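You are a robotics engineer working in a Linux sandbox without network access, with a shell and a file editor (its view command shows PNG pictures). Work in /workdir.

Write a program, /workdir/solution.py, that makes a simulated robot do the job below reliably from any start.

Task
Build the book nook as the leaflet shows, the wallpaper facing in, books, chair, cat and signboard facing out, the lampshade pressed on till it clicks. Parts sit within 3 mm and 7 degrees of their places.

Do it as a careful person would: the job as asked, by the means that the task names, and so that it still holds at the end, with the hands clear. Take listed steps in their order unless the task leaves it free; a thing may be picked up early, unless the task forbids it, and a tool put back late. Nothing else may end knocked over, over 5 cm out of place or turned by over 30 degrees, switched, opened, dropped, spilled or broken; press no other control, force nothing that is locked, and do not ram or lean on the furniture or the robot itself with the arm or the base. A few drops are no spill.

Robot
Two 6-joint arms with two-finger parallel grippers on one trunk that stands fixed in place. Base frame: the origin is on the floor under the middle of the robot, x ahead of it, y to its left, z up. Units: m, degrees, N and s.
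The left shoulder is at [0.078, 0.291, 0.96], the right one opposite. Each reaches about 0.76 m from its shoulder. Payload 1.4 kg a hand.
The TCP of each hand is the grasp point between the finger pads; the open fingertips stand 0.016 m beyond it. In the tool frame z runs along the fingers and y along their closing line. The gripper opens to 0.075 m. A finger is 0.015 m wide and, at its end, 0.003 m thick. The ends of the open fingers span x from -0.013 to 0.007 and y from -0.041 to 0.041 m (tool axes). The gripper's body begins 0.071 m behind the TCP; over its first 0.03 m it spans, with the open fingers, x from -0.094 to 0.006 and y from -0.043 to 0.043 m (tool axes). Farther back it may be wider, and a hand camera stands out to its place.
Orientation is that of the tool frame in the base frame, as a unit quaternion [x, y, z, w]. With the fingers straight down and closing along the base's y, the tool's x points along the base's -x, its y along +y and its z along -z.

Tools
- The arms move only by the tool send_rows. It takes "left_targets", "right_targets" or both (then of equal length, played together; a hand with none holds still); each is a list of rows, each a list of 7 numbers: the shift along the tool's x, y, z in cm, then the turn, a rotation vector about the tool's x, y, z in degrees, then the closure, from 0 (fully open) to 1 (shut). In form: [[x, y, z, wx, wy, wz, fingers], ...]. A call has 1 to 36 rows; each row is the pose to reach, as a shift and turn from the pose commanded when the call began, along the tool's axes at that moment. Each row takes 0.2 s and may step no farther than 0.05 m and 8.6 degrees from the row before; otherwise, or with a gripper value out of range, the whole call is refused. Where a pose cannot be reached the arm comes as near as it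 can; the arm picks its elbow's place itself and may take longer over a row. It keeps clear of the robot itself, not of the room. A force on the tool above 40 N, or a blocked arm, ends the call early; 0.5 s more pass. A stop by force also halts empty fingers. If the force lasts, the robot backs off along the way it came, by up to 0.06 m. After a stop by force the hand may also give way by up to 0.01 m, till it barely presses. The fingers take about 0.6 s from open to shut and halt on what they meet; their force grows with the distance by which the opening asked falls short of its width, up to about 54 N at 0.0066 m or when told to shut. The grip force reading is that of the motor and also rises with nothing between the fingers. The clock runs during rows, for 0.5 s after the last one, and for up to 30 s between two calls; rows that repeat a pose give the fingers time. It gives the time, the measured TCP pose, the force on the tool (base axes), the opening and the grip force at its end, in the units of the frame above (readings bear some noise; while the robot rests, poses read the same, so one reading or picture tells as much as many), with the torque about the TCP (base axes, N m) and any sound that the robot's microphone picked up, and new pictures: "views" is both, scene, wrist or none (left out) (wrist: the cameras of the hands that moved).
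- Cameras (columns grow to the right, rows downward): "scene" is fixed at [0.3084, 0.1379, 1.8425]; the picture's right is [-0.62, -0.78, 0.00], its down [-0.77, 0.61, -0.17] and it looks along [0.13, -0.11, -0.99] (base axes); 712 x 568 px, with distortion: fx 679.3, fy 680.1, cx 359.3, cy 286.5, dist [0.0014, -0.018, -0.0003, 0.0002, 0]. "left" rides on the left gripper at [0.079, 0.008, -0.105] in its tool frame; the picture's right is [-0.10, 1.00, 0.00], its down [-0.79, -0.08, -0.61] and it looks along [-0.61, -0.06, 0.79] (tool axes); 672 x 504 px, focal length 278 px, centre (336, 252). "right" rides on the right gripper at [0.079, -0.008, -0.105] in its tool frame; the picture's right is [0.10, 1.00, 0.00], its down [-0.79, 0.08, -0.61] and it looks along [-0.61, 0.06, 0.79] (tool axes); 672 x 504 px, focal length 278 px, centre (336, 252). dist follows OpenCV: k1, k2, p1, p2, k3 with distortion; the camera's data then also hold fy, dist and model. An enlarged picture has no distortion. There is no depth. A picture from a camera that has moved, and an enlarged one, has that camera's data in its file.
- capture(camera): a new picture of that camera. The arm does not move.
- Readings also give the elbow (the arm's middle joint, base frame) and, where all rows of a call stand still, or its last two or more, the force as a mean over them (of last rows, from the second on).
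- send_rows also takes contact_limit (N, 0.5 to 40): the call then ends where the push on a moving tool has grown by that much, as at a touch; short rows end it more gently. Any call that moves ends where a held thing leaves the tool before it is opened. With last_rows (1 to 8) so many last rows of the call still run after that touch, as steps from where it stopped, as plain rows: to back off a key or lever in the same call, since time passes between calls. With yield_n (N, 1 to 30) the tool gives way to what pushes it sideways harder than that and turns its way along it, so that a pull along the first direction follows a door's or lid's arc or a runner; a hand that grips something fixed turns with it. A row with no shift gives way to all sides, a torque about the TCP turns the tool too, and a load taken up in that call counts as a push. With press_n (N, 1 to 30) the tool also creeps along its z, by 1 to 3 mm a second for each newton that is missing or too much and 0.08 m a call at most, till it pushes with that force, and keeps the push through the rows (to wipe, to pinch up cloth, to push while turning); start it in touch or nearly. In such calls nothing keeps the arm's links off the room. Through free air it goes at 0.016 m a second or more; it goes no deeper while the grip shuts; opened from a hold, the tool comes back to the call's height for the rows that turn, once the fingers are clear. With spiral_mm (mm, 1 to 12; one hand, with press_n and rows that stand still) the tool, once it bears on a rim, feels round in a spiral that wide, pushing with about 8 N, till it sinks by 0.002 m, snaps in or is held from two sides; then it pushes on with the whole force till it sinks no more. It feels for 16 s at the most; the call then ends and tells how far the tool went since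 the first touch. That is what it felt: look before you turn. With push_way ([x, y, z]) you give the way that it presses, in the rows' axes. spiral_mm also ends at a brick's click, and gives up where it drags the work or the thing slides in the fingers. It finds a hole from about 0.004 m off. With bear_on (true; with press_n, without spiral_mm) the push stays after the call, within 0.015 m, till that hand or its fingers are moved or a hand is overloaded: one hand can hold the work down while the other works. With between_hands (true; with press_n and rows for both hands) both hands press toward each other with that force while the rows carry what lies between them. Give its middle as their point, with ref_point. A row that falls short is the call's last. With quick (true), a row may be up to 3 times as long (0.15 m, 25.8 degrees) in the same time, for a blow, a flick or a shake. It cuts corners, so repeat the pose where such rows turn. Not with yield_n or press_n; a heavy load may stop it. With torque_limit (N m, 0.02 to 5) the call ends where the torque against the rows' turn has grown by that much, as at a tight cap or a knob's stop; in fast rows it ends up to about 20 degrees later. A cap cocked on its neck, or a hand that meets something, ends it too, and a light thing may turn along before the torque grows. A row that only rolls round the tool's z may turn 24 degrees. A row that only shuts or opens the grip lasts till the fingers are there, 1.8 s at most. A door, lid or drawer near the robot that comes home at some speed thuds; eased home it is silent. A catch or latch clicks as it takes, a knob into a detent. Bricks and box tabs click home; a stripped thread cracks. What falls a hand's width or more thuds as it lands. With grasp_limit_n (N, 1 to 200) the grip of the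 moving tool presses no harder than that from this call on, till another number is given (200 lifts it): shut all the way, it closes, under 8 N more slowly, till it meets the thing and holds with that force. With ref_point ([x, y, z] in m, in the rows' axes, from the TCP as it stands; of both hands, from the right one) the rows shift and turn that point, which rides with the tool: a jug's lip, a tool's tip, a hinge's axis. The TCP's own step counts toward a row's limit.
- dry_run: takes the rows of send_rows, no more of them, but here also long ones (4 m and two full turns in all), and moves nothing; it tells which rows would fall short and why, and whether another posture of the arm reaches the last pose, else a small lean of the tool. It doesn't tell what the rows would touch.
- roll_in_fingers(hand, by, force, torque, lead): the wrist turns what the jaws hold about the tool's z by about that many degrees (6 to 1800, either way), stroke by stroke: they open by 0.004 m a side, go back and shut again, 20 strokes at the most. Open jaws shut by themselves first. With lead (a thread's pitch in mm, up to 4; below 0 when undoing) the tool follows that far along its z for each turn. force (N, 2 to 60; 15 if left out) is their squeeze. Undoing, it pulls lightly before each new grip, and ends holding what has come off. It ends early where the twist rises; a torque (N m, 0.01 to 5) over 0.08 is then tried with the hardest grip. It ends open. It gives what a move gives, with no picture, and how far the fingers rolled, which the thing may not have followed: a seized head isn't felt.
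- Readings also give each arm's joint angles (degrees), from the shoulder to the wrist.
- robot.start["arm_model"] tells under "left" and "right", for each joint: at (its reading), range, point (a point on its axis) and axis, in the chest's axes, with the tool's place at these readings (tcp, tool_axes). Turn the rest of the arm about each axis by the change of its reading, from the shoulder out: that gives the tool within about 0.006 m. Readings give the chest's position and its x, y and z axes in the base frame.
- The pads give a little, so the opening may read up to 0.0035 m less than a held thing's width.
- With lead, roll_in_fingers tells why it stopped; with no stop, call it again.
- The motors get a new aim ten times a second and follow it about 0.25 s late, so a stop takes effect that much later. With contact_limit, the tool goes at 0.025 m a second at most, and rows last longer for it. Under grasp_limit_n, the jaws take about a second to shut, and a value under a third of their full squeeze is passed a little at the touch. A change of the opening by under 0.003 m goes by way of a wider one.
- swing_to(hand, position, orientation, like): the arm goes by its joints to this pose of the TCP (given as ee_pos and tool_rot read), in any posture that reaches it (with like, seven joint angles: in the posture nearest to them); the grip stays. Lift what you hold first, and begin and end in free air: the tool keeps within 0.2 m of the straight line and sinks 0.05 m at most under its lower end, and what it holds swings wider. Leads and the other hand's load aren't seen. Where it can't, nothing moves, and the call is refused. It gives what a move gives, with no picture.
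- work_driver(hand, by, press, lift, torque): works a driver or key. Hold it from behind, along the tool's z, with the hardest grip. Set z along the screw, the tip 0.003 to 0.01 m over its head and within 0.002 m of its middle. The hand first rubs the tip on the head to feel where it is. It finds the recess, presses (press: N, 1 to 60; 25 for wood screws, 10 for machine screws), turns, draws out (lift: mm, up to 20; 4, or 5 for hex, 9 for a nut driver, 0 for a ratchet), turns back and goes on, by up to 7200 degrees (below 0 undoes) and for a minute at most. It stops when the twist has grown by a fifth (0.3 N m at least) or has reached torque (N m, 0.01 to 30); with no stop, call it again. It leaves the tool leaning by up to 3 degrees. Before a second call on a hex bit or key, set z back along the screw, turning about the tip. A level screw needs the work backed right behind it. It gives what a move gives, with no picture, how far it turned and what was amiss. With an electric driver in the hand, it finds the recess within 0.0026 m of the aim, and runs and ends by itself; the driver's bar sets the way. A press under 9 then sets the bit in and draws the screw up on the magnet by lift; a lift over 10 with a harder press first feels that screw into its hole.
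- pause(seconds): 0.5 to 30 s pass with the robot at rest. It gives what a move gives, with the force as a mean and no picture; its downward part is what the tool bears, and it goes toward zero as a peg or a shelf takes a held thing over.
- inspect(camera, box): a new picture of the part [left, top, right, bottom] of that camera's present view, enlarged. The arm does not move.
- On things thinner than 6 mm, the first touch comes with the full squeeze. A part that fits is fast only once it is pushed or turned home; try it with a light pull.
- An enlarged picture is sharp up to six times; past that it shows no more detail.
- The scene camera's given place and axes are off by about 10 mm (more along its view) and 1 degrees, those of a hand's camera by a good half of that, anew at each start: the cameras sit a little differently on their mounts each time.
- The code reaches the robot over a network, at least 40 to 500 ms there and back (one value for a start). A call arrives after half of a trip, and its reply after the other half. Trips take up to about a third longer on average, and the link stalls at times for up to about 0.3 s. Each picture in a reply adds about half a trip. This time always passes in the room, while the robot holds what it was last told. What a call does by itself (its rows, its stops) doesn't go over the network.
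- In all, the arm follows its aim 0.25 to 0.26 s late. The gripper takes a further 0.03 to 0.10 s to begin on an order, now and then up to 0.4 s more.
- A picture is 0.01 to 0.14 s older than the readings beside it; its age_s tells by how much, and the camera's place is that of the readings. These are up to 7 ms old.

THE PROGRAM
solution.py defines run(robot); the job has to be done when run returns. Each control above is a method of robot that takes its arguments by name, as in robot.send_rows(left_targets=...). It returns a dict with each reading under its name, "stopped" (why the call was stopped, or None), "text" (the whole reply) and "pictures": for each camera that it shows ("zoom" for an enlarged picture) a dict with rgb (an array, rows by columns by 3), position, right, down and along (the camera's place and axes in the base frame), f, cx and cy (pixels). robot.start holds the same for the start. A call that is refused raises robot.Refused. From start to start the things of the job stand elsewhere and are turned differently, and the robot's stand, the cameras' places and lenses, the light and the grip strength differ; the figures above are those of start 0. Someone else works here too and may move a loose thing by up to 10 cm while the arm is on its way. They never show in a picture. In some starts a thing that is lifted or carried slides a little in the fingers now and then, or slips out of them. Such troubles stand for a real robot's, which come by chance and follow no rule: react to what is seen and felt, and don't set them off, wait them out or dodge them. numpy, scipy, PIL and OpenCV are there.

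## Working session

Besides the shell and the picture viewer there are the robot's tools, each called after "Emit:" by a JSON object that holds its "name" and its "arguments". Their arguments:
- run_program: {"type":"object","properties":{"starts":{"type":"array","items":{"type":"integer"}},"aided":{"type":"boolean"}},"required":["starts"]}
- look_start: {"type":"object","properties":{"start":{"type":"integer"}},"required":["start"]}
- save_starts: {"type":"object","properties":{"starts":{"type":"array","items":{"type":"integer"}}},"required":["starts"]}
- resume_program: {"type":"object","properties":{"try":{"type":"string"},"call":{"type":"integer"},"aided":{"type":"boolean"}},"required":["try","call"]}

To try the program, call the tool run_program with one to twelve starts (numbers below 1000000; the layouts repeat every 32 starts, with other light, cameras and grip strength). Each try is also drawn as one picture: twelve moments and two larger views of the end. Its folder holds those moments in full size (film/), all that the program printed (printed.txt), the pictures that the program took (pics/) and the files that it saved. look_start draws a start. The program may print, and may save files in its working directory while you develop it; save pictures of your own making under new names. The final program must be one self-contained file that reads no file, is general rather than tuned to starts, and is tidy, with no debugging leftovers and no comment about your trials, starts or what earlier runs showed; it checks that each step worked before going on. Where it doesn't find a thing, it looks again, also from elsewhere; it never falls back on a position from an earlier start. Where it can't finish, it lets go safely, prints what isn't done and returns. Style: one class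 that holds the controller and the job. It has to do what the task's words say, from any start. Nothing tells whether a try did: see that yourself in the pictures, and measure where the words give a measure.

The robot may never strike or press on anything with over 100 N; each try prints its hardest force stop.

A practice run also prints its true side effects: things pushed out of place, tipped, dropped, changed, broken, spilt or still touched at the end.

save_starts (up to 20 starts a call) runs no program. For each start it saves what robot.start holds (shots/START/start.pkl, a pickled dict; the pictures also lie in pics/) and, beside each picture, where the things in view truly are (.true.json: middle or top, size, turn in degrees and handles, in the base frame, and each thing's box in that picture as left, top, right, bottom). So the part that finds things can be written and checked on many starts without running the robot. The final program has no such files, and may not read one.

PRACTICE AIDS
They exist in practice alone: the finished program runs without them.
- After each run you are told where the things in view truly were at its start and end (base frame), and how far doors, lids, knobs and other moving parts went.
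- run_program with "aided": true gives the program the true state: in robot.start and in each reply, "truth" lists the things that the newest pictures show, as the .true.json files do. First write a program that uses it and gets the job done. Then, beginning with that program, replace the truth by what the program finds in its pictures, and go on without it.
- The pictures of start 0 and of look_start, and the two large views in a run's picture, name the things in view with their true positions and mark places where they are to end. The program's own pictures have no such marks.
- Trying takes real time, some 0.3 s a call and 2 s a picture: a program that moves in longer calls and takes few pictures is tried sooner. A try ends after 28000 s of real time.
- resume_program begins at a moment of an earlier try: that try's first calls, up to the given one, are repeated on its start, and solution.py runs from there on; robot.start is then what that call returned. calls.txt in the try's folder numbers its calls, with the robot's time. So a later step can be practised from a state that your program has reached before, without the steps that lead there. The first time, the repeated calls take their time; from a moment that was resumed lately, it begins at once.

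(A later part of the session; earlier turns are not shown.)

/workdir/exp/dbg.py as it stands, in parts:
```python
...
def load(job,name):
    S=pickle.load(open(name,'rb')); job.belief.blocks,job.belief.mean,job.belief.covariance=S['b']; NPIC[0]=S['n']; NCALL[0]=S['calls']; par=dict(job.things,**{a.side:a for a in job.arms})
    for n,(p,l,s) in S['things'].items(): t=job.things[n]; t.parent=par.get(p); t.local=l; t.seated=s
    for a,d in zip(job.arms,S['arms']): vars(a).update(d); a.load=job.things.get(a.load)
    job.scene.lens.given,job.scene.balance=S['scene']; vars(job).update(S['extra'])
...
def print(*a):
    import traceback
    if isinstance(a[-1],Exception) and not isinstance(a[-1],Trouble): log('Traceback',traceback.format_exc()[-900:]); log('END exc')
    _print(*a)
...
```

View /workdir/tmp/a.png

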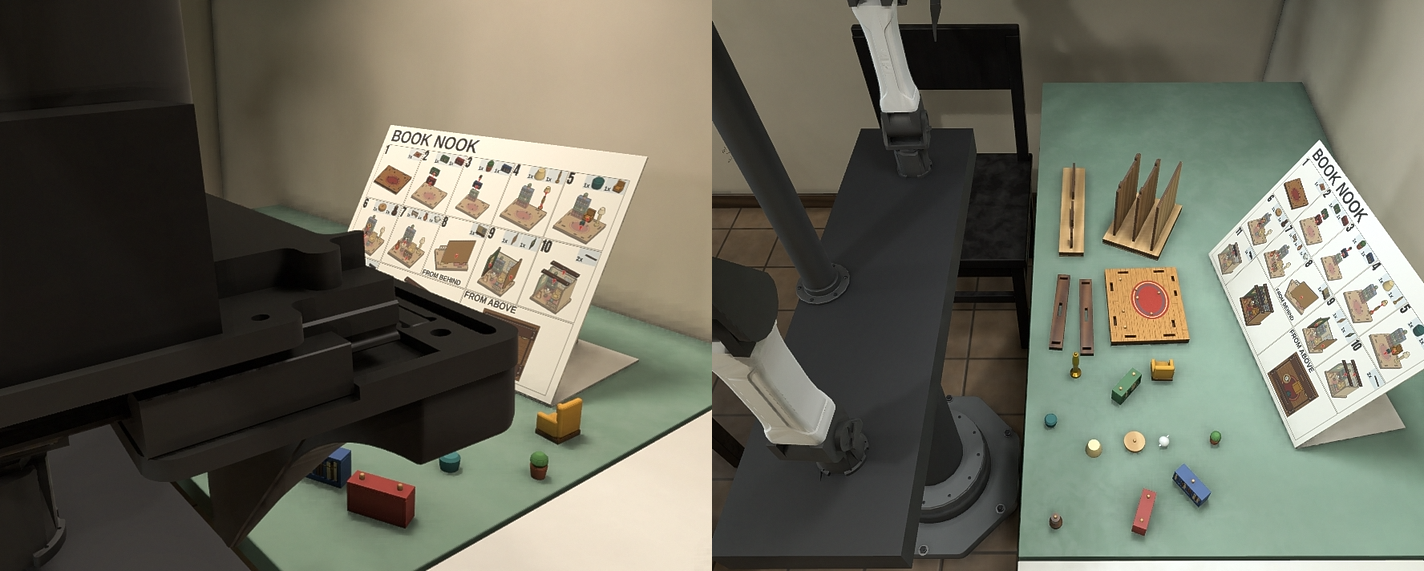

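```bash
cd /workdir; python3 - <<'E'
import cv2,numpy as np,glob,pickle
fs=['/workdir/runs/036_start21/pics/000_scene.png']
for d in ('031_start74','032_start74','027_start37','027_start42','027_start36','036_start20','036_start16'):
    g=sorted(glob.glob(f'/workdir/runs/{d}/pics/*zoom*.png')); print(d,len(g),g[:1]); fs+=g[:1]
ims=[cv2.resize(cv2.imread(f),(712,568)) for f in fs][:4]
while len(ims)<4: ims.append(ims[0]*0)
cv2.imwrite('/workdir/tmp/a.png',np.concatenate([np.concatenate(ims[:2],1),np.concatenate(ims[2:],1)]))
s=pickle.load(open('/workdir/shots/21/start.pkl','rb')); print(s['arm_model']['left']['range'],s['left_ee_pos'],s['right_ee_pos'])
E
ls runs/036_start21/film
```

```text
031_start74 380 ['/workdir/runs/031_start74/pics/007_zoom.png']
032_start74 259 ['/workdir/runs/032_start74/pics/007_zoom.png']
027_start37 0 []
027_start42 0 []
027_start36 0 []
036_start20 311 ['/workdir/runs/036_start20/pics/007_zoom.png']
036_start16 212 ['/workdir/runs/036_start16/pics/007_zoom.png']
[[-148.0, 173.0], [-88.0, 118.0], [0.0, 0.0], [2.0, 175.0], [-88.0, 88.0], [2.0, 178.0], [-118.0, 118.0]] [0.3304, 0.2179, 0.9581] [0.3191, -0.0939, 0.9589]
00_0s.png
01_0s.png
02_6s.png
03_6s.png
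04_6s.png
05_6s.png
06_12s.png
07_12s.png
08_12s.png
09_12s.png
10_17s.png
11_17s.png
```

View /workdir/tmp/a.png

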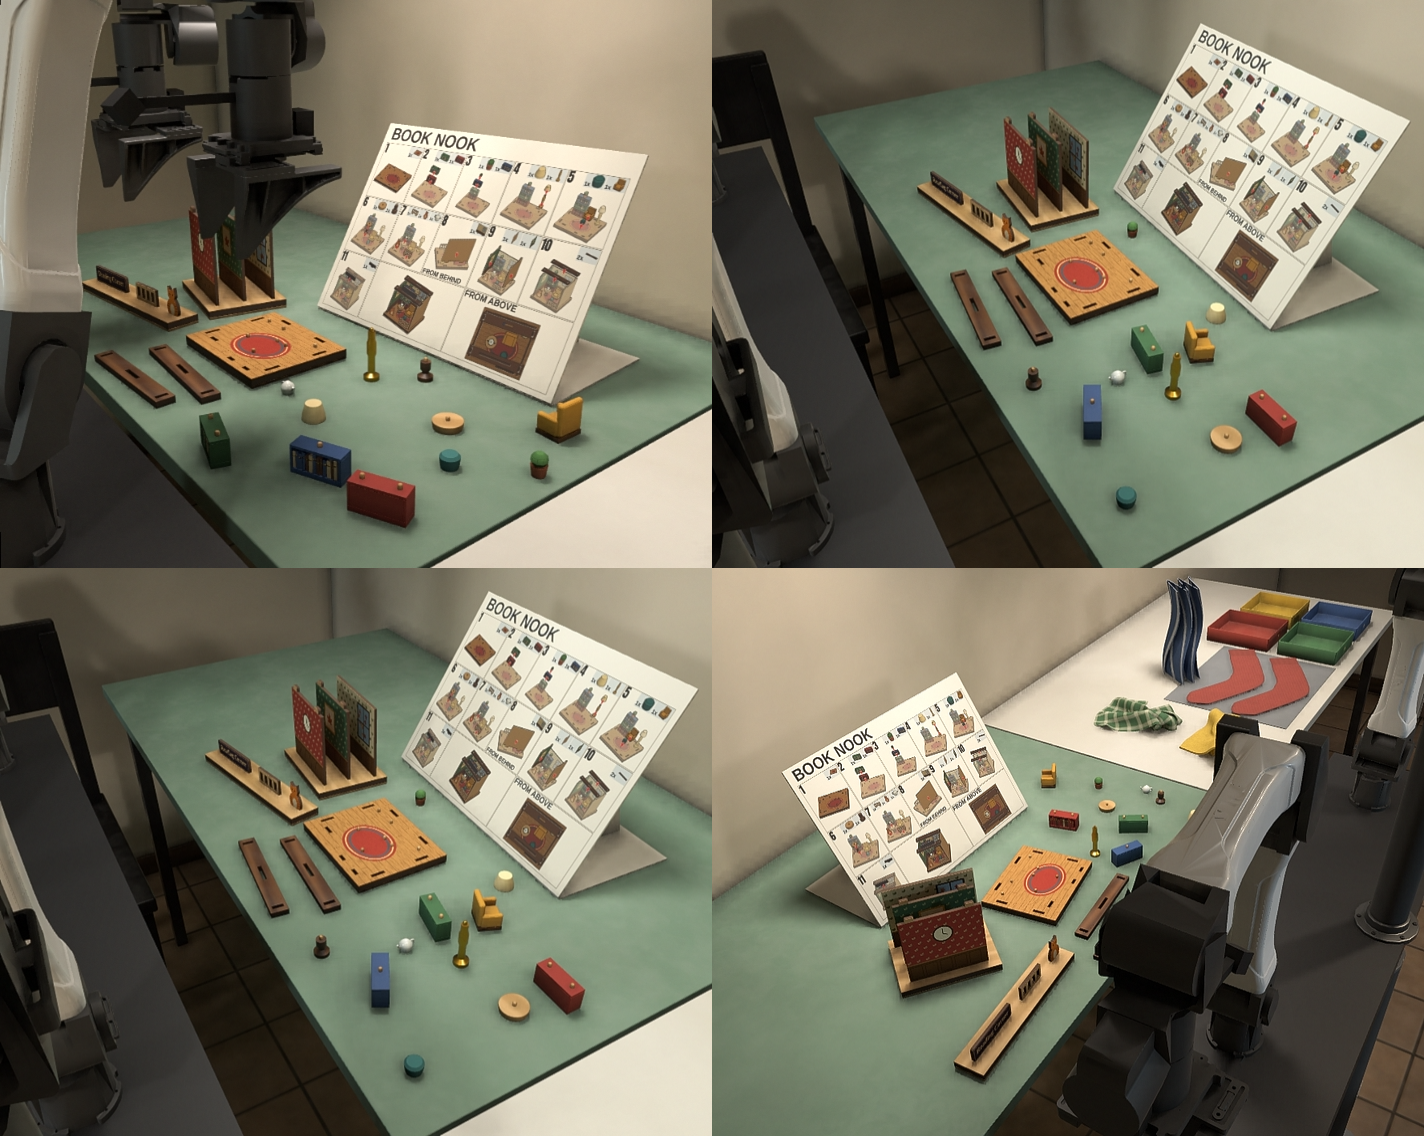

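```bash
cd /workdir; grep -v "^      fit" runs/036_start20/log.txt | cut -c1-150 | awk '/> take . lamp stand|> take right lamp stand|> take left lamp stand/{f=1} f' | head -70; grep -n "lampshade" runs/036_start20/log.txt | head -12 | cut -c1-170; cat tmp/p.py
```

```text
> take right lamp stand lean 15 head 30 skew 0 [477.8 -52.7 740.    0. ] t433 c218 cpu44
> mount lamp stand gap 10.8 in hand [ -8.4   0.4 -48.5  -4.1  14.6 -29.9] t443 c225 cpu44
    look p105 lamp stand before [ 1.5  0.6 21.   2.8  0.5  0.1] after [ 1.1 -0.8 19.9  2.5  0.4  0.2] 
    look p106 lamp stand before [-0.3 -0.9 10.   1.   0.7 -0. ] after [-0.8 -1.2 10.   1.   0.7  0. ] 
    look p107 lamp stand before [ 0.04 -0.27  0.03 -0.33 -0.22  0.06] after [ 0.05 -0.22 -0.07 -0.35 -0.23  0.04] UNSEEN
  > let_go t452 c232 cpu45
    APPROVE p108 lamp stand True [ 0.1  -0.28 -0.03 -0.04  0.01 -0.  ]
> take right lampshade lean 15 head 15 skew 0 [ 367.3 -248.6  739.9    0.1] t455 c235 cpu46
!! TROUBLE the lampshade is not where it was t460 c237 p109
> review t462 c238 cpu46
    recognise lampshade 0.441 [849.2 296.5 740.   -0. ]
    recognise lampshade 0.582 [ 451.5 -277.2  740.     0. ]
    recognise lampshade 0.27 [ 465.5 -308.7  740.     0. ]
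    recognise table leg 1.39 [ 451.7 -268.3  740.    -0. ]
  > explore ['lampshade'] t469 c244 cpu47
    recognise lampshade 0.255 [ 551.1 -203.6  740.    -0. ]
    recognise lampshade 0.244 [ 551.  -203.6  740.    -0. ]
    recognise lampshade 0.528 [796.9 342.5 740.   -0. ]
    recognise lampshade 0.522 [846.  363.3 740.    0. ]
    recognise lampshade 0.565 [756.8 325.1 740.    0. ]
    recognise lampshade 0.559 [825.8 354.9 740.    0. ]
    recognise lampshade 0.472 [398.4 298.9 740.   -0. ]
    recognise lampshade 0.525 [400.9 257.7 740.   -0. ]
    recognise lampshade 0.363 [392.7 381.2 740.    0. ]
    recognise lampshade 0.579 [826.2 345.8 740.    0. ]
    recognise lampshade 0.567 [851.8 355.1 740.    0. ]
    recognise lampshade 0.593 [761.8 322.1 740.    0. ]
    recognise lampshade 0.55 [781.8 329.6 740.    0. ]
    recognise lampshade 0.417 [717.8 306.9 740.    0. ]
    recognise lampshade 0.455 [777.  325.9 740.    0. ]
    recognise lampshade 0.437 [746.  315.9 740.    0. ]
    recognise lampshade 0.506 [791.6 330.6 740.    0. ]
    recognise lampshade 0.305 [297.1 207.9 740.   -0. ]
    recognise lampshade 0.227 [290.3 226.5 740.    0. ]
    recognise lampshade 0.241 [291.5 390.7 740.   -0. ]
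    recognise lampshade 0.182 [300.5 358.6 740.   -0. ]
!! TROUBLE the lampshade cannot be found t536 c284 p143
> review t539 c285 cpu49
    recognise lampshade 0.432 [849.  296.7 740.   -0. ]
    recognise lampshade 0.577 [ 451.5 -276.9  740.     0. ]
    recognise lampshade 0.41 [ 455.3 -291.   740.     0. ]
    recognise table leg 1.4 [ 451.7 -268.4  740.    -0. ]
  > explore ['lampshade'] t547 c291 cpu50
    recognise lampshade 0.767 [706.2 318.6 740.   -0. ]
    recognise lampshade 0.658 [718.5 336.6 740.   -0. ]
    recognise lampshade 0.849 [683.8 280.8 740.    0. ]
    recognise lampshade 0.757 [671.  259.9 740.    0. ]
    recognise lampshade 0.641 [787.7 336.3 740.    0. ]
    recognise lampshade 0.591 [711.6 306.2 740.    0. ]
    recognise lampshade 0.663 [799.6 340.9 740.    0. ]
    recognise lampshade 0.58 [750.6 321.5 740.    0. ]
    recognise lampshade 0.467 [814.  439.4 740.   -0. ]
    recognise lampshade 0.397 [812.4 442.  740.   -0.1]
    recognise lampshade 0.319 [829.5 304.4 740.    0. ]
    recognise lampshade 0.321 [828.2 304.3 740.   -0. ]
    recognise lampshade 0.259 [745.8 309.3 740.    0. ]
    recognise lampshade 0.341 [ 531.6 -199.1  740.    -0. ]
!! TROUBLE the lampshade cannot be found t609 c323 p170
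> review t611 c324 cpu52
    recognise lampshade 0.409 [849.2 298.5 740.    0. ]
    recognise lampshade 0.579 [ 451.5 -276.9  740.     0. ]
    recognise lampshade 0 [ 458.4 -310.1  740.    -0. ]
    recognise table leg 1.4 [ 451.7 -268.3  740.    -0. ]
  > explore ['lampshade'] t618 c330 cpu53
    recognise lampshade 0.384 [742.  305.7 740.    0. ]
    recognise lampshade 0.379 [752.1 307.2 740.    0. ]
    recognise lampshade 0.378 [763.4 309.  740.    0. ]
    recognise lampshade 0.921 [713.5 307.8 740.   -0. ]
    recognise lampshade 0.643 [696. 298. 740.   0.]
    recognise lampshade 0.796 [714.3 316.6 740.   -0. ]
45:      fit p13 s lampshade 0.15 n70 d [-10.    4.1  -0.   -0.   -0.    0. ] sd [3.8 3.1 0.7 0.1 0.1 0.6] 0.0s
46:    recognise lampshade 0.422 [845.9 278.7 740.    0. ]
47:      fit p14 s lampshade 0.33 n30 d [-5.1  9.2 -0.  -0.  -0.   0. ] sd [2.9 3.9 0.6 0.1 0.1 0.6] 0.0s
48:    recognise lampshade 0.521 [355.6 -86.7 740.    0. ]
83:      fit p33 s lampshade 0.20 n60 d [-9.3  0.5 -0.  -0.  -0.  -0. ] sd [3.8 3.1 0.7 0.1 0.1 0.2] 0.0s
84:    recognise lampshade 0.441 [850.3 296.9 740.   -0. ]
85:      fit p34 s lampshade 0.34 n33 d [-4.3 10.3 -0.  -0.  -0.   0. ] sd [2.9 3.9 0.6 0.1 0.1 0.2] 0.0s
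86:    recognise lampshade 0.589 [351.6 -78.3 740.    0. ]
87:      fit p35 s lampshade 0.37 n42 d [-2.6 -0.8 -0.1  0.   0.   0. ] sd [3.  4.3 0.6 0.1 0.1 0.2] 0.0s
88:    recognise lampshade 0.534 [ 452.6 -276.4  740.     0. ]
89:      fit p36 s lampshade 0.22 n28 d [  0.4 -13.7   0.    0.   -0.   -0. ] sd [3.1 4.4 0.6 0.1 0.1 0.2] 0.0s
90:    recognise lampshade 0.237 [ 462.9 -318.1  740.     0. ]
# montage of overlay pictures: python3 tmp/p.py RUN 33/168 36/48 ...
import sys,cv2,numpy as np
run=sys.argv[1]; ims=[]
for a in sys.argv[2:]:
    s,n=a.split('/'); im=cv2.resize(cv2.imread(f'/workdir/runs/{run}_start{s}/p{int(n):03d}.jpg'),(560,420),interpolation=cv2.INTER_AREA); cv2.putText(im,a,(4,16),0,.55,(0,255,255),2); ims.append(im)
c=3 if len(ims)>4 or len(ims)==3 else 2
while len(ims)%c: ims.append(0*ims[0])
cv2.imwrite('/workdir/tmp/a.png',np.vstack([np.hstack(ims[i:i+c]) for i in range(0,len(ims),c)]))
```

```bash
cd /workdir; cut -c1-190 runs/036_start19/log.txt | awk '/> take (left|right) lampshade/{f=1} f' | head -64
```

```text
> take right lampshade lean 43 head 15 skew 0 [ 684.3 -169.7  740.    -0.2] t452 c236 cpu46
      fit p100 r lampshade 0.98 n158 d [-0.8 -4.8 -2.  -0.2  0.3 -0.3] sd [1.7 2.5 2.3 0.2 0.3 0.3] 0.0s
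      fit p101 r lampshade 0.75 n201 d [ 0.24 -0.29  0.37 -0.04 -0.22  0.04] sd [0.8 1.  0.8 0.2 0.2 0.3] 0.0s
      fit p102 r lampshade 0.74 n250 d [-1.  -0.1  0.5  0.4 -0.2 -0. ] sd [0.8 1.4 0.7 1.  1.1 0.9] 0.0s
      fit p102 r lampshade 0.85 n226 d [ 1.7  0.6  0.   0.4 -2.5 -2.9] sd [1.7 1.5 2.7 2.7 5.9 2.2] 0.1s
> mount lampshade gap 24.5 in hand [ -8.7   0.1 -18.3  -6.7  40.6 -17. ] t464 c244 cpu46
      fit p103 r floor 0.93 n491 d [-0.4  0.8  2.7  0.4  0.1 -0.1] sd [2.2 1.9 2.1 0.3 0.2 0.3] 0.1s
      fit p103 r lamp stand 0.97 n125 d [-0.   -0.03 -0.13  0.08  0.01 -0.  ] sd [0.31 0.31 0.27 0.25 0.29 0.13] 0.0s
      fit p103 r lampshade 0.90 n115 d [ 0.5  0.2 -0.3  0.1  0.2  0. ] sd [0.9 0.4 0.4 0.4 0.4 1.3] 0.0s
    look p103 lampshade before [ 2.9 -0.1 19.   3.5  0.9 -0.2] after [ 3.2 -0.5 16.1  3.1  0.9 -0.1] 
      fit p104 r floor 0.92 n517 d [-0.1   0.06  0.41  0.1   0.07 -0.05] sd [0.8 0.7 0.7 0.1 0.1 0.2] 0.1s
      fit p104 r lamp stand 0.96 n151 d [ 0.37  0.15 -0.25  0.06 -0.06  0.03] sd [0.27 0.25 0.23 0.2  0.24 0.11] 0.0s
      fit p104 r lampshade 0.87 n114 d [ 0.9  0.3 -0.3 -0.3  0.2  0.2] sd [0.9 0.4 0.3 0.4 0.4 1.2] 0.0s
    look p104 lampshade before [-1.6 -0.1  9.2  1.7  0.9  0.2] after [-1.5 -0.2  8.9  1.5  0.7  0.4] 
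      fit p105 r floor 0.93 n519 d [ 0.11  0.    0.21  0.04 -0.07 -0.08] sd [1.1 0.9 0.9 0.1 0.1 0.3] 0.1s
      fit p105 r lamp stand 0.95 n144 d [ 0.23  0.09  0.02 -0.15  0.26  0.04] sd [0.26 0.25 0.24 0.17 0.2  0.13] 0.0s
      fit p105 r lampshade 0.89 n115 d [ 0.6  0.2 -0.3 -0.1  0.  -0. ] sd [0.8 0.3 0.3 0.3 0.3 1.1] 0.0s
    look p105 lampshade before [-1.6  1.4  3.8  0.3  0.2 -0. ] after [-1.6  1.2  3.4  0.2  0.2 -0. ] 
      call 254 stopped in row 9 (right hand): the arm was blocked; the commanded pose is now the measured one ['heard: snap', 'stopped in row 9 (right hand): the arm was blocked; the command
!! TROUBLE the right arm stopped: stopped in row 9 (right hand): the arm was blocked; the commanded pose is now the measured one t481 c254 p105
> review t482 c255 cpu47
  > explore [] t494 c259 cpu47
> mount lampshade gap 24.5 in hand [ -8.7   0.1 -18.6  -6.7  40.9 -16.8] t494 c259 cpu47
      fit p107 r floor 0.77 n498 d [-0.8  1.2  2.   0.2  0.2 -0.4] sd [2.2 1.9 2.2 0.3 0.2 0.3] 0.1s
      fit p107 r floor 0.77 n502 d [-0.9  1.1  2.   0.3  0.2 -0.7] sd [4.6 4.4 2.2 0.3 0.2 2. ] 0.1s
      fit p107 r floor 0.77 n499 d [-0.9  1.1  2.   0.3  0.2 -0.7] sd [20.1 20.1  2.2  0.3  0.2  6. ] 0.1s
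      fit p107 r lamp stand 0.26 n115 d [-0.3   0.17  0.05 -0.19 -0.24 -0.08] sd [0.28 0.29 0.27 0.16 0.18 0.15] 0.0s
      fit p107 r lamp stand 0.26 n115 d [ 0.1 -0.4  0.2 -1.5 -0.  -0.1] sd [0.6 0.6 0.3 2.5 0.3 0.5] 0.0s
      fit p107 r lampshade 0.85 n116 d [-0.28 -0.14 -0.09  0.06 -0.14 -0.09] sd [0.8 0.3 0.3 0.3 0.3 1.1] 0.0s
    look p107 lampshade before [ 1.  -0.8 22.4  3.4  1.  -0.3] after [ 1.2 -1.4 20.4  3.3  0.8 -0. ] 
      fit p108 r floor 0.77 n510 d [ 0.7  0.1  0.4  0.  -0.  -0.1] sd [1.  0.7 0.7 0.1 0.1 0.2] 0.1s
      fit p108 r floor 0.76 n513 d [ 0.7  0.1  0.4  0.1 -0.1 -0.2] sd [4.1 4.1 0.7 0.1 0.1 2. ] 0.1s
      fit p108 r floor 0.77 n511 d [ 0.7  0.1  0.4  0.1 -0.  -0.2] sd [20.  20.   0.7  0.1  0.1  6. ] 0.1s
      fit p108 r lamp stand 0.42 n145 d [-0.5  1.5 -0.1 -0.1 -0.2  0. ] sd [0.25 0.25 0.24 0.16 0.18 0.13] 0.0s
      fit p108 r lamp stand 0.36 n143 d [-0.2  0.6  0.2 -3.3  0.  -0. ] sd [0.6 0.6 0.3 2.5 0.3 0.5] 0.0s
      fit p108 r lampshade 0.84 n115 d [ 0.24  0.06 -0.04 -0.01 -0.1   0.09] sd [0.7 0.3 0.3 0.3 0.3 1. ] 0.0s
    look p108 lampshade before [-0.6 -1.  10.1  1.6  0.9 -0.1] after [-1.3 -1.   9.7  1.6  0.9  0.1] 
      fit p109 r floor 0.88 n511 d [-0.15 -0.4   0.24 -0.09  0.05 -0.21] sd [1.1 0.9 0.9 0.1 0.1 0.3] 0.1s
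      fit p109 r lamp stand 0.71 n139 d [ 0.  -0.   0.6 -0.  -0.2  0. ] sd [0.25 0.25 0.24 0.16 0.18 0.13] 0.0s
      fit p109 r lamp stand 0.89 n150 d [ 1.1  0.6  2.1 -0.2 -0.1 -0. ] sd [0.6 0.6 0.3 2.5 0.3 0.5] 0.0s
      fit p109 r lampshade 0.92 n115 d [ 0.46  0.16 -0.13 -0.02 -0.02  0.08] sd [0.7 0.3 0.3 0.3 0.3 1. ] 0.0s
    look p109 lampshade before [-0.6  1.1  3.7  0.   0.1  0.2] after [ 0.2 -0.2  3.1  0.1  0.1  0.4] 
  > let_go t510 c267 cpu48
      fit p110 r floor 0.81 n591 d [-0.2  0.7  1.   0.2  0.   0.1] sd [0.9 0.8 0.8 0.1 0.1 0.2] 0.1s
      fit p110 r lampshade 0.09 n106 d [ 0.16 -0.06  0.1   0.04 -0.02  0.  ] sd [0.5 0.5 0.3 0.5 0.5 0.1] 0.0s
      fit p110 r lampshade 0.12 n109 d [0.9 1.6 5.  3.1 4.1 0. ] sd [3.  3.  3.  5.  5.  0.1] 0.0s
      fit p111 l floor 0.70 n596 d [ 1.6  1.5  0.   0.1 -0.3  0.1] sd [1.9 1.9 1.4 0.3 0.2 0.3] 0.1s
      fit p111 l floor 0.70 n596 d [ 1.6  1.5  0.   0.1 -0.3  0.1] sd [4.4 4.4 1.4 0.3 0.2 2. ] 0.1s
      fit p111 l lampshade 0.01 n93 d [-0.35  0.19 -0.08 -0.03 -0.06 -0.  ] sd [0.5 0.5 0.3 0.5 0.5 0.1] 0.0s
      fit p111 l lampshade 0.08 n93 d [-1.1  2.  -2.8 -2.8 -4.3  0. ] sd [3.  3.  3.  5.  5.  0.1] 0.0s
!! TROUBLE the lampshade is not in its seat t533 c274 p111
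    APPROVE p111 lampshade False [-0.    0.01 -0.    0.    0.   -0.  ]
> review t535 c275 cpu49
      fit p113 s lampshade 0.58 n78 d [-5.7  0.6 -0.1  0.   0.   0. ] sd [2.7 2.6 0.8 0.1 0.1 0.1] 0.0s
    recognise lampshade 1.08 [477.9  35.3 740.    0. ]
      fit p114 s lampshade 0.26 n50 d [-4.9  1.9 -0.  -0.  -0.   0. ] sd [2.7 3.1 0.7 0.1 0.1 0.1] 0.0s
    recognise lampshade 0.329 [438.1 699.1 740.   -0. ]
      fit p115 s lampshade 0.25 n50 d [-5.8  3.3  0.  -0.  -0.  -0. ] sd [2.6 3.  0.7 0.1 0.1 0.1] 0.0s
    recognise lampshade 0.272 [419.9 667.4 740.   -0. ]
      fit p113 s lampshade 0.58 n78 d [ 0.06  0.02 -0.08  0.01  0.01  0.01] sd [2.7 2.6 0.8 0.1 0.1 0.1] 0.0s
  > explore [] t542 c280 cpu50
> take left lampshade lean 15 head 330 skew 0 [477.9  35.3 740.    0. ] t542 c280 cpu50
      fit p116 l lampshade 0.17 n128 d [-0.5 -4.2  1.1 -0.3 -0.2 -0.4] sd [1.7 1.8 1.7 0.2 0.3 0.3] 0.0s
      fit p116 l lampshade 0.10 n138 d [-3.4 -4.1  0.2 -0.  -0.  -0.1] sd [5.3 5.3 1.7 0.2 0.3 0.3] 0.0s
```

```bash
cd /workdir; grep -n "lampshade" runs/036_start20/log.txt | grep -v "fit.* s lamp" | sed -n 1,40p | cut -c1-150 | grep -B1 "recognise lampshade [01]\.[89]\|recognise lampshade 1" | head; python3 - <<'E'
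import cv2,numpy as np,glob
d='/workdir/runs/036_start20/'; g=sorted(glob.glob(d+'pics/*zoom*.png')); print(sorted(glob.glob(d+'film/*'))[-3:])
ims=[cv2.imread(d+'pics/000_scene.png'),cv2.imread(g[108]),cv2.imread(g[109]),cv2.imread(sorted(glob.glob(d+'film/*'))[-1])]
ims=[cv2.resize(i,(712,568)) for i in ims]
cv2.imwrite('/workdir/tmp/a.png',np.concatenate([np.concatenate(ims[:2],1),np.concatenate(ims[2:],1)]))
E
```

```text
112:      fit p49 r lampshade 0.99 n134 d [ 1.8  1.8 -6.5 -0.5  0.6  0.1] sd [3.1 3.1 1.8 0.3 0.4 0.4] 0.0s
113:    recognise lampshade 1.52 [ 363.6 -251.7  740.     0.1]
['/workdir/runs/036_start20/film/09_847s.png', '/workdir/runs/036_start20/film/10_945s.png', '/workdir/runs/036_start20/film/11_1097s.png']
```

View /workdir/tmp/a.png

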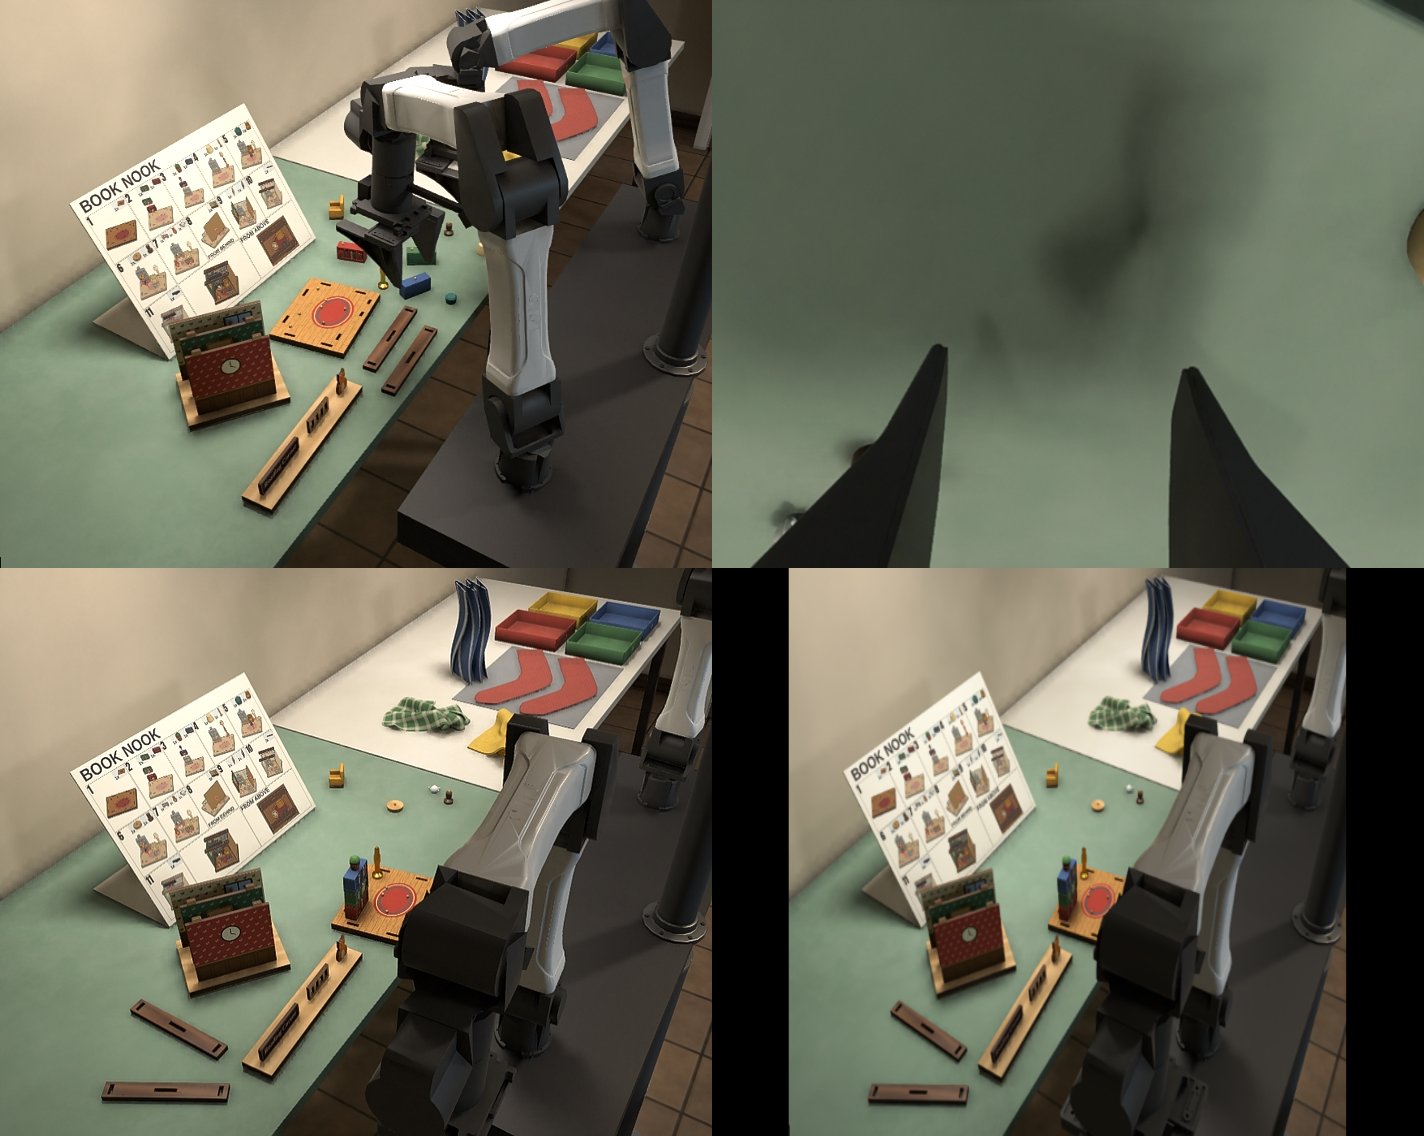

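```bash
cd /workdir; cut -c1-175 runs/036_start15/log.txt | awk '/> mount window/{f=1} f' | grep -v "fit p1[78][0-9] . \(window\|floor\) .*XXX" | head -72
```

```text
> mount window wall gap 4.1 in hand [ -39.2   -0.4 -110.5   35.     0.3  176.5] t819 c430 cpu63
      fit p175 l floor 0.87 n610 d [ 0.2 -1.5  0.4  0.1  0.2  0.3] sd [2.  1.9 1.7 0.3 0.3 0.3] 0.1s
      fit p175 l window wall 0.84 n66 d [-0.24 -0.13  0.14 -0.08  0.07  0.03] sd [0.8 0.5 0.4 0.3 0.3 0.3] 0.0s
    look p175 window wall before [ 2.5 20.6 24.5  0.5  3.7  0.3] after [ 2.3 21.9 24.1  0.3  3.6  0. ] 
      fit p176 l floor 0.82 n570 d [-1.2  0.5  0.9 -0.1  0.1 -0.2] sd [1.1 1.2 0.8 0.2 0.2 0.2] 0.1s
      fit p176 l window wall 0.80 n66 d [ 0.07  0.19 -0.01 -0.07 -0.05 -0.23] sd [0.6 0.5 0.4 0.3 0.2 0.3] 0.0s
      fit p176 l window wall 0.79 n64 d [-0.02 -0.01  0.08 -0.08 -0.   -0.07] sd [0.6 2.4 0.4 1.2 0.2 1.2] 0.0s
    look p176 window wall before [ 3.8  0.8 11.2 -6.1  0.2  0.3] after [ 4.9  0.5 10.5 -6.1  0.1  0.3] 
      fit p177 l floor 0.85 n575 d [ 0.4  -0.42  0.13  0.01  0.01  0.12] sd [0.9 0.8 0.7 0.1 0.1 0.2] 0.1s
      fit p177 l window wall 0.90 n64 d [-0.01  0.02  0.04  0.02 -0.    0.08] sd [0.6 0.5 0.3 0.3 0.2 0.3] 0.0s
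    look p177 window wall before [ 3.  -0.  12.5 -6.5  0.4  0.2] after [ 2.7  0.4 12.4 -6.4  0.4  0.2] 
      fit p178 l floor 0.85 n567 d [-0.3  0.7 -0.2  0.   0.  -0.1] sd [0.9 0.9 0.7 0.1 0.1 0.2] 0.1s
      fit p178 l window wall 0.89 n64 d [-0.    0.21  0.02  0.02 -0.   -0.14] sd [0.6 0.5 0.3 0.3 0.2 0.3] 0.0s
    look p178 window wall before [ 3.5  0.2 12.4 -6.5  0.5  0.3] after [ 3.7 -0.3 12.5 -6.5  0.5  0.2] 
      fit p179 l floor 0.87 n544 d [-1.   1.4 -0.2  0.1  0.  -0.1] sd [1.2 1.2 0.9 0.2 0.2 0.3] 0.1s
      fit p179 l window wall 0.90 n63 d [-0.   -0.19 -0.01 -0.06  0.01  0.01] sd [0.6 0.5 0.3 0.3 0.2 0.3] 0.0s
    look p179 window wall before [-0.5  1.6 -0.1  0.3  0.1 -0.2] after [ 0.28  0.02  0.06  0.16  0.07 -0.01] 
  > let_go t848 c446 cpu64
      fit p180 l floor 0.90 n556 d [ 0.6 -1.2  0.7 -0.1  0.1  0.2] sd [1.  0.9 0.8 0.1 0.1 0.2] 0.1s
      fit p180 l window wall 0.99 n81 d [-0.04  0.04  0.11  0.12  0.31  0.12] sd [0.5 0.5 0.3 0.5 0.5 0.9] 0.1s
      fit p180 l window wall 0.99 n81 d [-0.05  0.02  0.04  0.01  0.03  0.  ] sd [0.47 0.25 0.28 0.13 0.17 0.1 ] 0.0s
    APPROVE p180 window wall True [-0.08  0.03  0.03  0.12  0.31  0.12]
> take left picture wall lean 37.5 head 180 skew 0 [ 542.7  286.8  755.  -140.4] t851 c449 cpu64
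      fit p181 l picture wall 0.97 n110 d [-0.4 -1.6 -0.7 -0.2  0.   0.2] sd [2.  2.3 1.7 0.3 0.3 0.3] 0.0s
      fit p181 l clock wall 0.89 n279 d [-0.   -0.04  0.05 -0.05 -0.05  0.01] sd [0.7 0.3 0.4 0.1 0.1 0.1] 0.0s
      fit p181 l wall rack 0.93 n384 d [-0.05 -0.05  0.   -0.06  0.02 -0.  ] sd [0.37 0.17 0.25 0.09 0.09 0.09] 0.0s
      fit p181 l picture wall 0.98 n111 d [ 0.01  0.01  0.   -0.02  0.01  0.03] sd [0.23 0.14 0.2  0.08 0.08 0.08] 0.0s
      fit p182 l picture wall 0.97 n111 d [ 0.9  0.5 -0.7  0.  -0.1  0. ] sd [0.9 1.  0.9 0.2 0.1 0.2] 0.0s
      fit p182 l clock wall 0.79 n296 d [-0.18  0.14  0.08  0.03 -0.01  0.1 ] sd [0.5 0.2 0.3 0.1 0.1 0.1] 0.0s
      fit p182 l clock wall 0.80 n291 d [0.27 0.26 0.15 0.02 0.   0.19] sd [0.7 0.5 0.3 2.5 0.2 0.5] 0.0s
      fit p182 l wall rack 0.87 n374 d [-0.24 -0.03  0.03 -0.03  0.07  0.01] sd [0.3  0.15 0.2  0.08 0.08 0.09] 0.0s
      fit p182 l picture wall 0.97 n112 d [ 0.03 -0.   -0.06 -0.   -0.01  0.02] sd [0.21 0.13 0.17 0.07 0.07 0.08] 0.0s
      fit p183 l picture wall 0.97 n127 d [ 0.6 -0.3  0.2 -0.2  0.  -0.1] sd [1.2 2.  0.5 0.9 0.5 0.9] 0.0s
> mount picture wall gap 4.2 in hand [-65.    0.3 -95.1  58.1  -0.2 170.2] t867 c457 cpu65
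      fit p184 l floor 0.90 n28 d [ 0.9 -2.   1.6 -0.   0.   0.3] sd [2.  1.7 1.5 0.2 0.3 0.3] 0.1s
      fit p184 l window wall 0.99 n155 d [ 0.2   0.03 -0.18 -0.06 -0.08  0.06] sd [0.47 0.46 0.35 0.16 0.19 0.19] 0.0s
      fit p184 l picture wall 0.73 n106 d [-0.09  0.37 -0.47  0.37 -0.    0.19] sd [0.6 0.5 0.4 0.3 0.2 0.3] 0.0s
      fit p184 l picture wall 0.74 n108 d [-0.04  0.27 -0.47  0.38 -0.01  0.3 ] sd [0.7 2.4 0.4 1.2 0.2 1.2] 0.0s
    look p184 picture wall before [ 1.3  5.3 23.7 -0.3  1.2 -0.1] after [ 3.7  6.6 21.9 -0.   1.1 -0.2] 
      fit p185 l floor 0.93 n53 d [ 0.3 -0.8  0.2  0.  -0.   0. ] sd [1.4 1.2 1.1 0.2 0.2 0.2] 0.1s
      fit p185 l window wall 0.98 n132 d [ 0.3  -0.06  0.05 -0.01 -0.11 -0.06] sd [0.34 0.42 0.32 0.14 0.13 0.15] 0.0s
      fit p185 l picture wall 0.70 n106 d [-0.02 -0.02 -0.26  0.07  0.05  0.03] sd [0.6 0.5 0.3 0.3 0.2 0.3] 0.0s
      fit p185 l picture wall 0.72 n108 d [ 0.04 -0.37 -0.35  0.08  0.01  0.37] sd [0.7 2.4 0.3 1.2 0.2 1.2] 0.0s
    look p185 picture wall before [-0.2  7.4 23.  -4.9  0.2 -0.3] after [ 0.6  7.7 22.8 -4.8  0.2 -0.2] 
      fit p186 l floor 0.91 n47 d [-0.3  0.1  0.8  0.  -0.  -0.1] sd [1.2 1.1 0.9 0.2 0.2 0.2] 0.1s
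      fit p186 l window wall 0.98 n136 d [ 0.15 -0.02 -0.02  0.03  0.07  0.04] sd [0.28 0.46 0.34 0.13 0.12 0.14] 0.0s
      fit p186 l picture wall 0.76 n106 d [-0.21 -0.19 -0.14  0.05  0.09  0.19] sd [0.6 0.6 0.3 0.3 0.2 0.3] 0.0s
      fit p186 l picture wall 0.77 n105 d [-0.2 -0.9 -0.2  0.1  0.1  0.8] sd [0.7 2.4 0.3 1.2 0.2 1.2] 0.0s
    look p186 picture wall before [-2.1  1.6 22.7 -6.   0.5 -0. ] after [-2.5  1.2 22.  -6.   0.6  0.2] 
      fit p187 l floor 0.83 n44 d [-0.3 -0.3  0.7 -0.1  0.  -0.1] sd [1.2 1.1 0.9 0.2 0.2 0.2] 0.1s
      fit p187 l window wall 1.00 n138 d [ 0.11 -0.02 -0.17  0.02  0.06  0.07] sd [0.28 0.46 0.34 0.13 0.11 0.14] 0.0s
      fit p187 l picture wall 0.77 n106 d [-0.2  -0.43 -0.18  0.05  0.03  0.38] sd [0.6 0.5 0.3 0.3 0.2 0.3] 0.0s
      fit p187 l picture wall 0.76 n105 d [-0.2 -0.6 -0.2  0.   0.   0.5] sd [0.6 2.4 0.3 1.2 0.2 1.2] 0.0s
    look p187 picture wall before [-0.9  1.5 22.8 -5.9  0.1 -0.2] after [-0.7  0.9 22.2 -5.9  0.   0.2] 
      fit p188 l floor 0.90 n38 d [-1.5  0.9  0.2  0.1 -0.  -0.6] sd [1.5 1.3 1.1 0.2 0.2 0.3] 0.1s
      fit p188 l window wall 0.99 n139 d [ 0.21 -0.02 -0.13 -0.01  0.2   0.22] sd [0.6 0.7 0.4 2.5 0.2 0.5] 0.0s
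      fit p188 l picture wall 0.70 n107 d [-0.3 -1.1 -0.2 -0.7  0.1  0.2] sd [0.6 0.5 0.3 0.3 0.2 0.3] 0.0s
      fit p188 l picture wall 0.71 n106 d [-0.1 -1.3 -0.1 -0.7  0.1  0.3] sd [0.6 2.4 0.3 1.2 0.2 1.2] 0.0s
    look p188 picture wall before [-2.6  4.6 13.5 -5.1  1.  -0.4] after [-4.3  2.  13.5 -5.8  1.1  0.3] 
      fit p189 l floor 0.38 n41 d [-0.24 -0.44  0.16 -0.03 -0.08 -0.33] sd [0.8 0.8 0.6 0.1 0.2 0.2] 0.1s
      fit p189 l floor 0.48 n44 d [-0.1 -1.8  0.   0.  -0.  -1.3] sd [4.1 4.1 0.6 0.1 0.2 2. ] 0.1s
      fit p189 l floor 0.50 n44 d [-0.1 -1.8 -0.   0.  -0.  -1.5] sd [20.  20.   0.6  0.1  0.2  6. ] 0.1s
      fit p189 l window wall 0.43 n131 d [ 2.6  2.1 -1.5  0.1 -0.4 -0.2] sd [0.8 1.  0.5 0.3 0.2 0.3] 0.0s
      fit p189 l window wall 0.92 n123 d [ 1.   0.2  0.  -4.3 -0.3 -0.4] sd [1.  1.1 0.6 2.5 0.3 0.6] 0.0s
      fit p189 l floor 0.59 n135 d [-0.5 -0.1  0.3 -0.1  0.1 -0.3] sd [0.6 0.8 0.4 0.1 0.1 0.2] 0.1s
      fit p189 l floor 0.57 n141 d [-0.8 -0.9 -0.1 -0.1  0.1 -0.6] sd [4.  4.1 0.4 0.1 0.1 2. ] 0.1s
      fit p189 l floor 0.56 n143 d [-0.8 -0.7 -0.1 -0.   0.1 -0.6] sd [20.  20.   0.4  0.1  0.1  6. ] 0.1s
!! TROUBLE the floor is not where it was t906 c480 p189
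> review t908 c481 cpu67
      fit p191 s floor 0.71 n618 d [ 0.19 -0.13 -0.3   0.2  -0.04  0.36] sd [5.4 5.5 0.6 0.1 0.1 3.7] 0.1s
      fit p191 s floor 0.28 n733 d [-0.21 -0.07 -0.27 -0.01  0.01  0.26] sd [5.4 5.5 0.6 0.1 0.1 3.7] 0.1s
    recognise floor 1.18 [394.8  17.5 755.   98.7]
```

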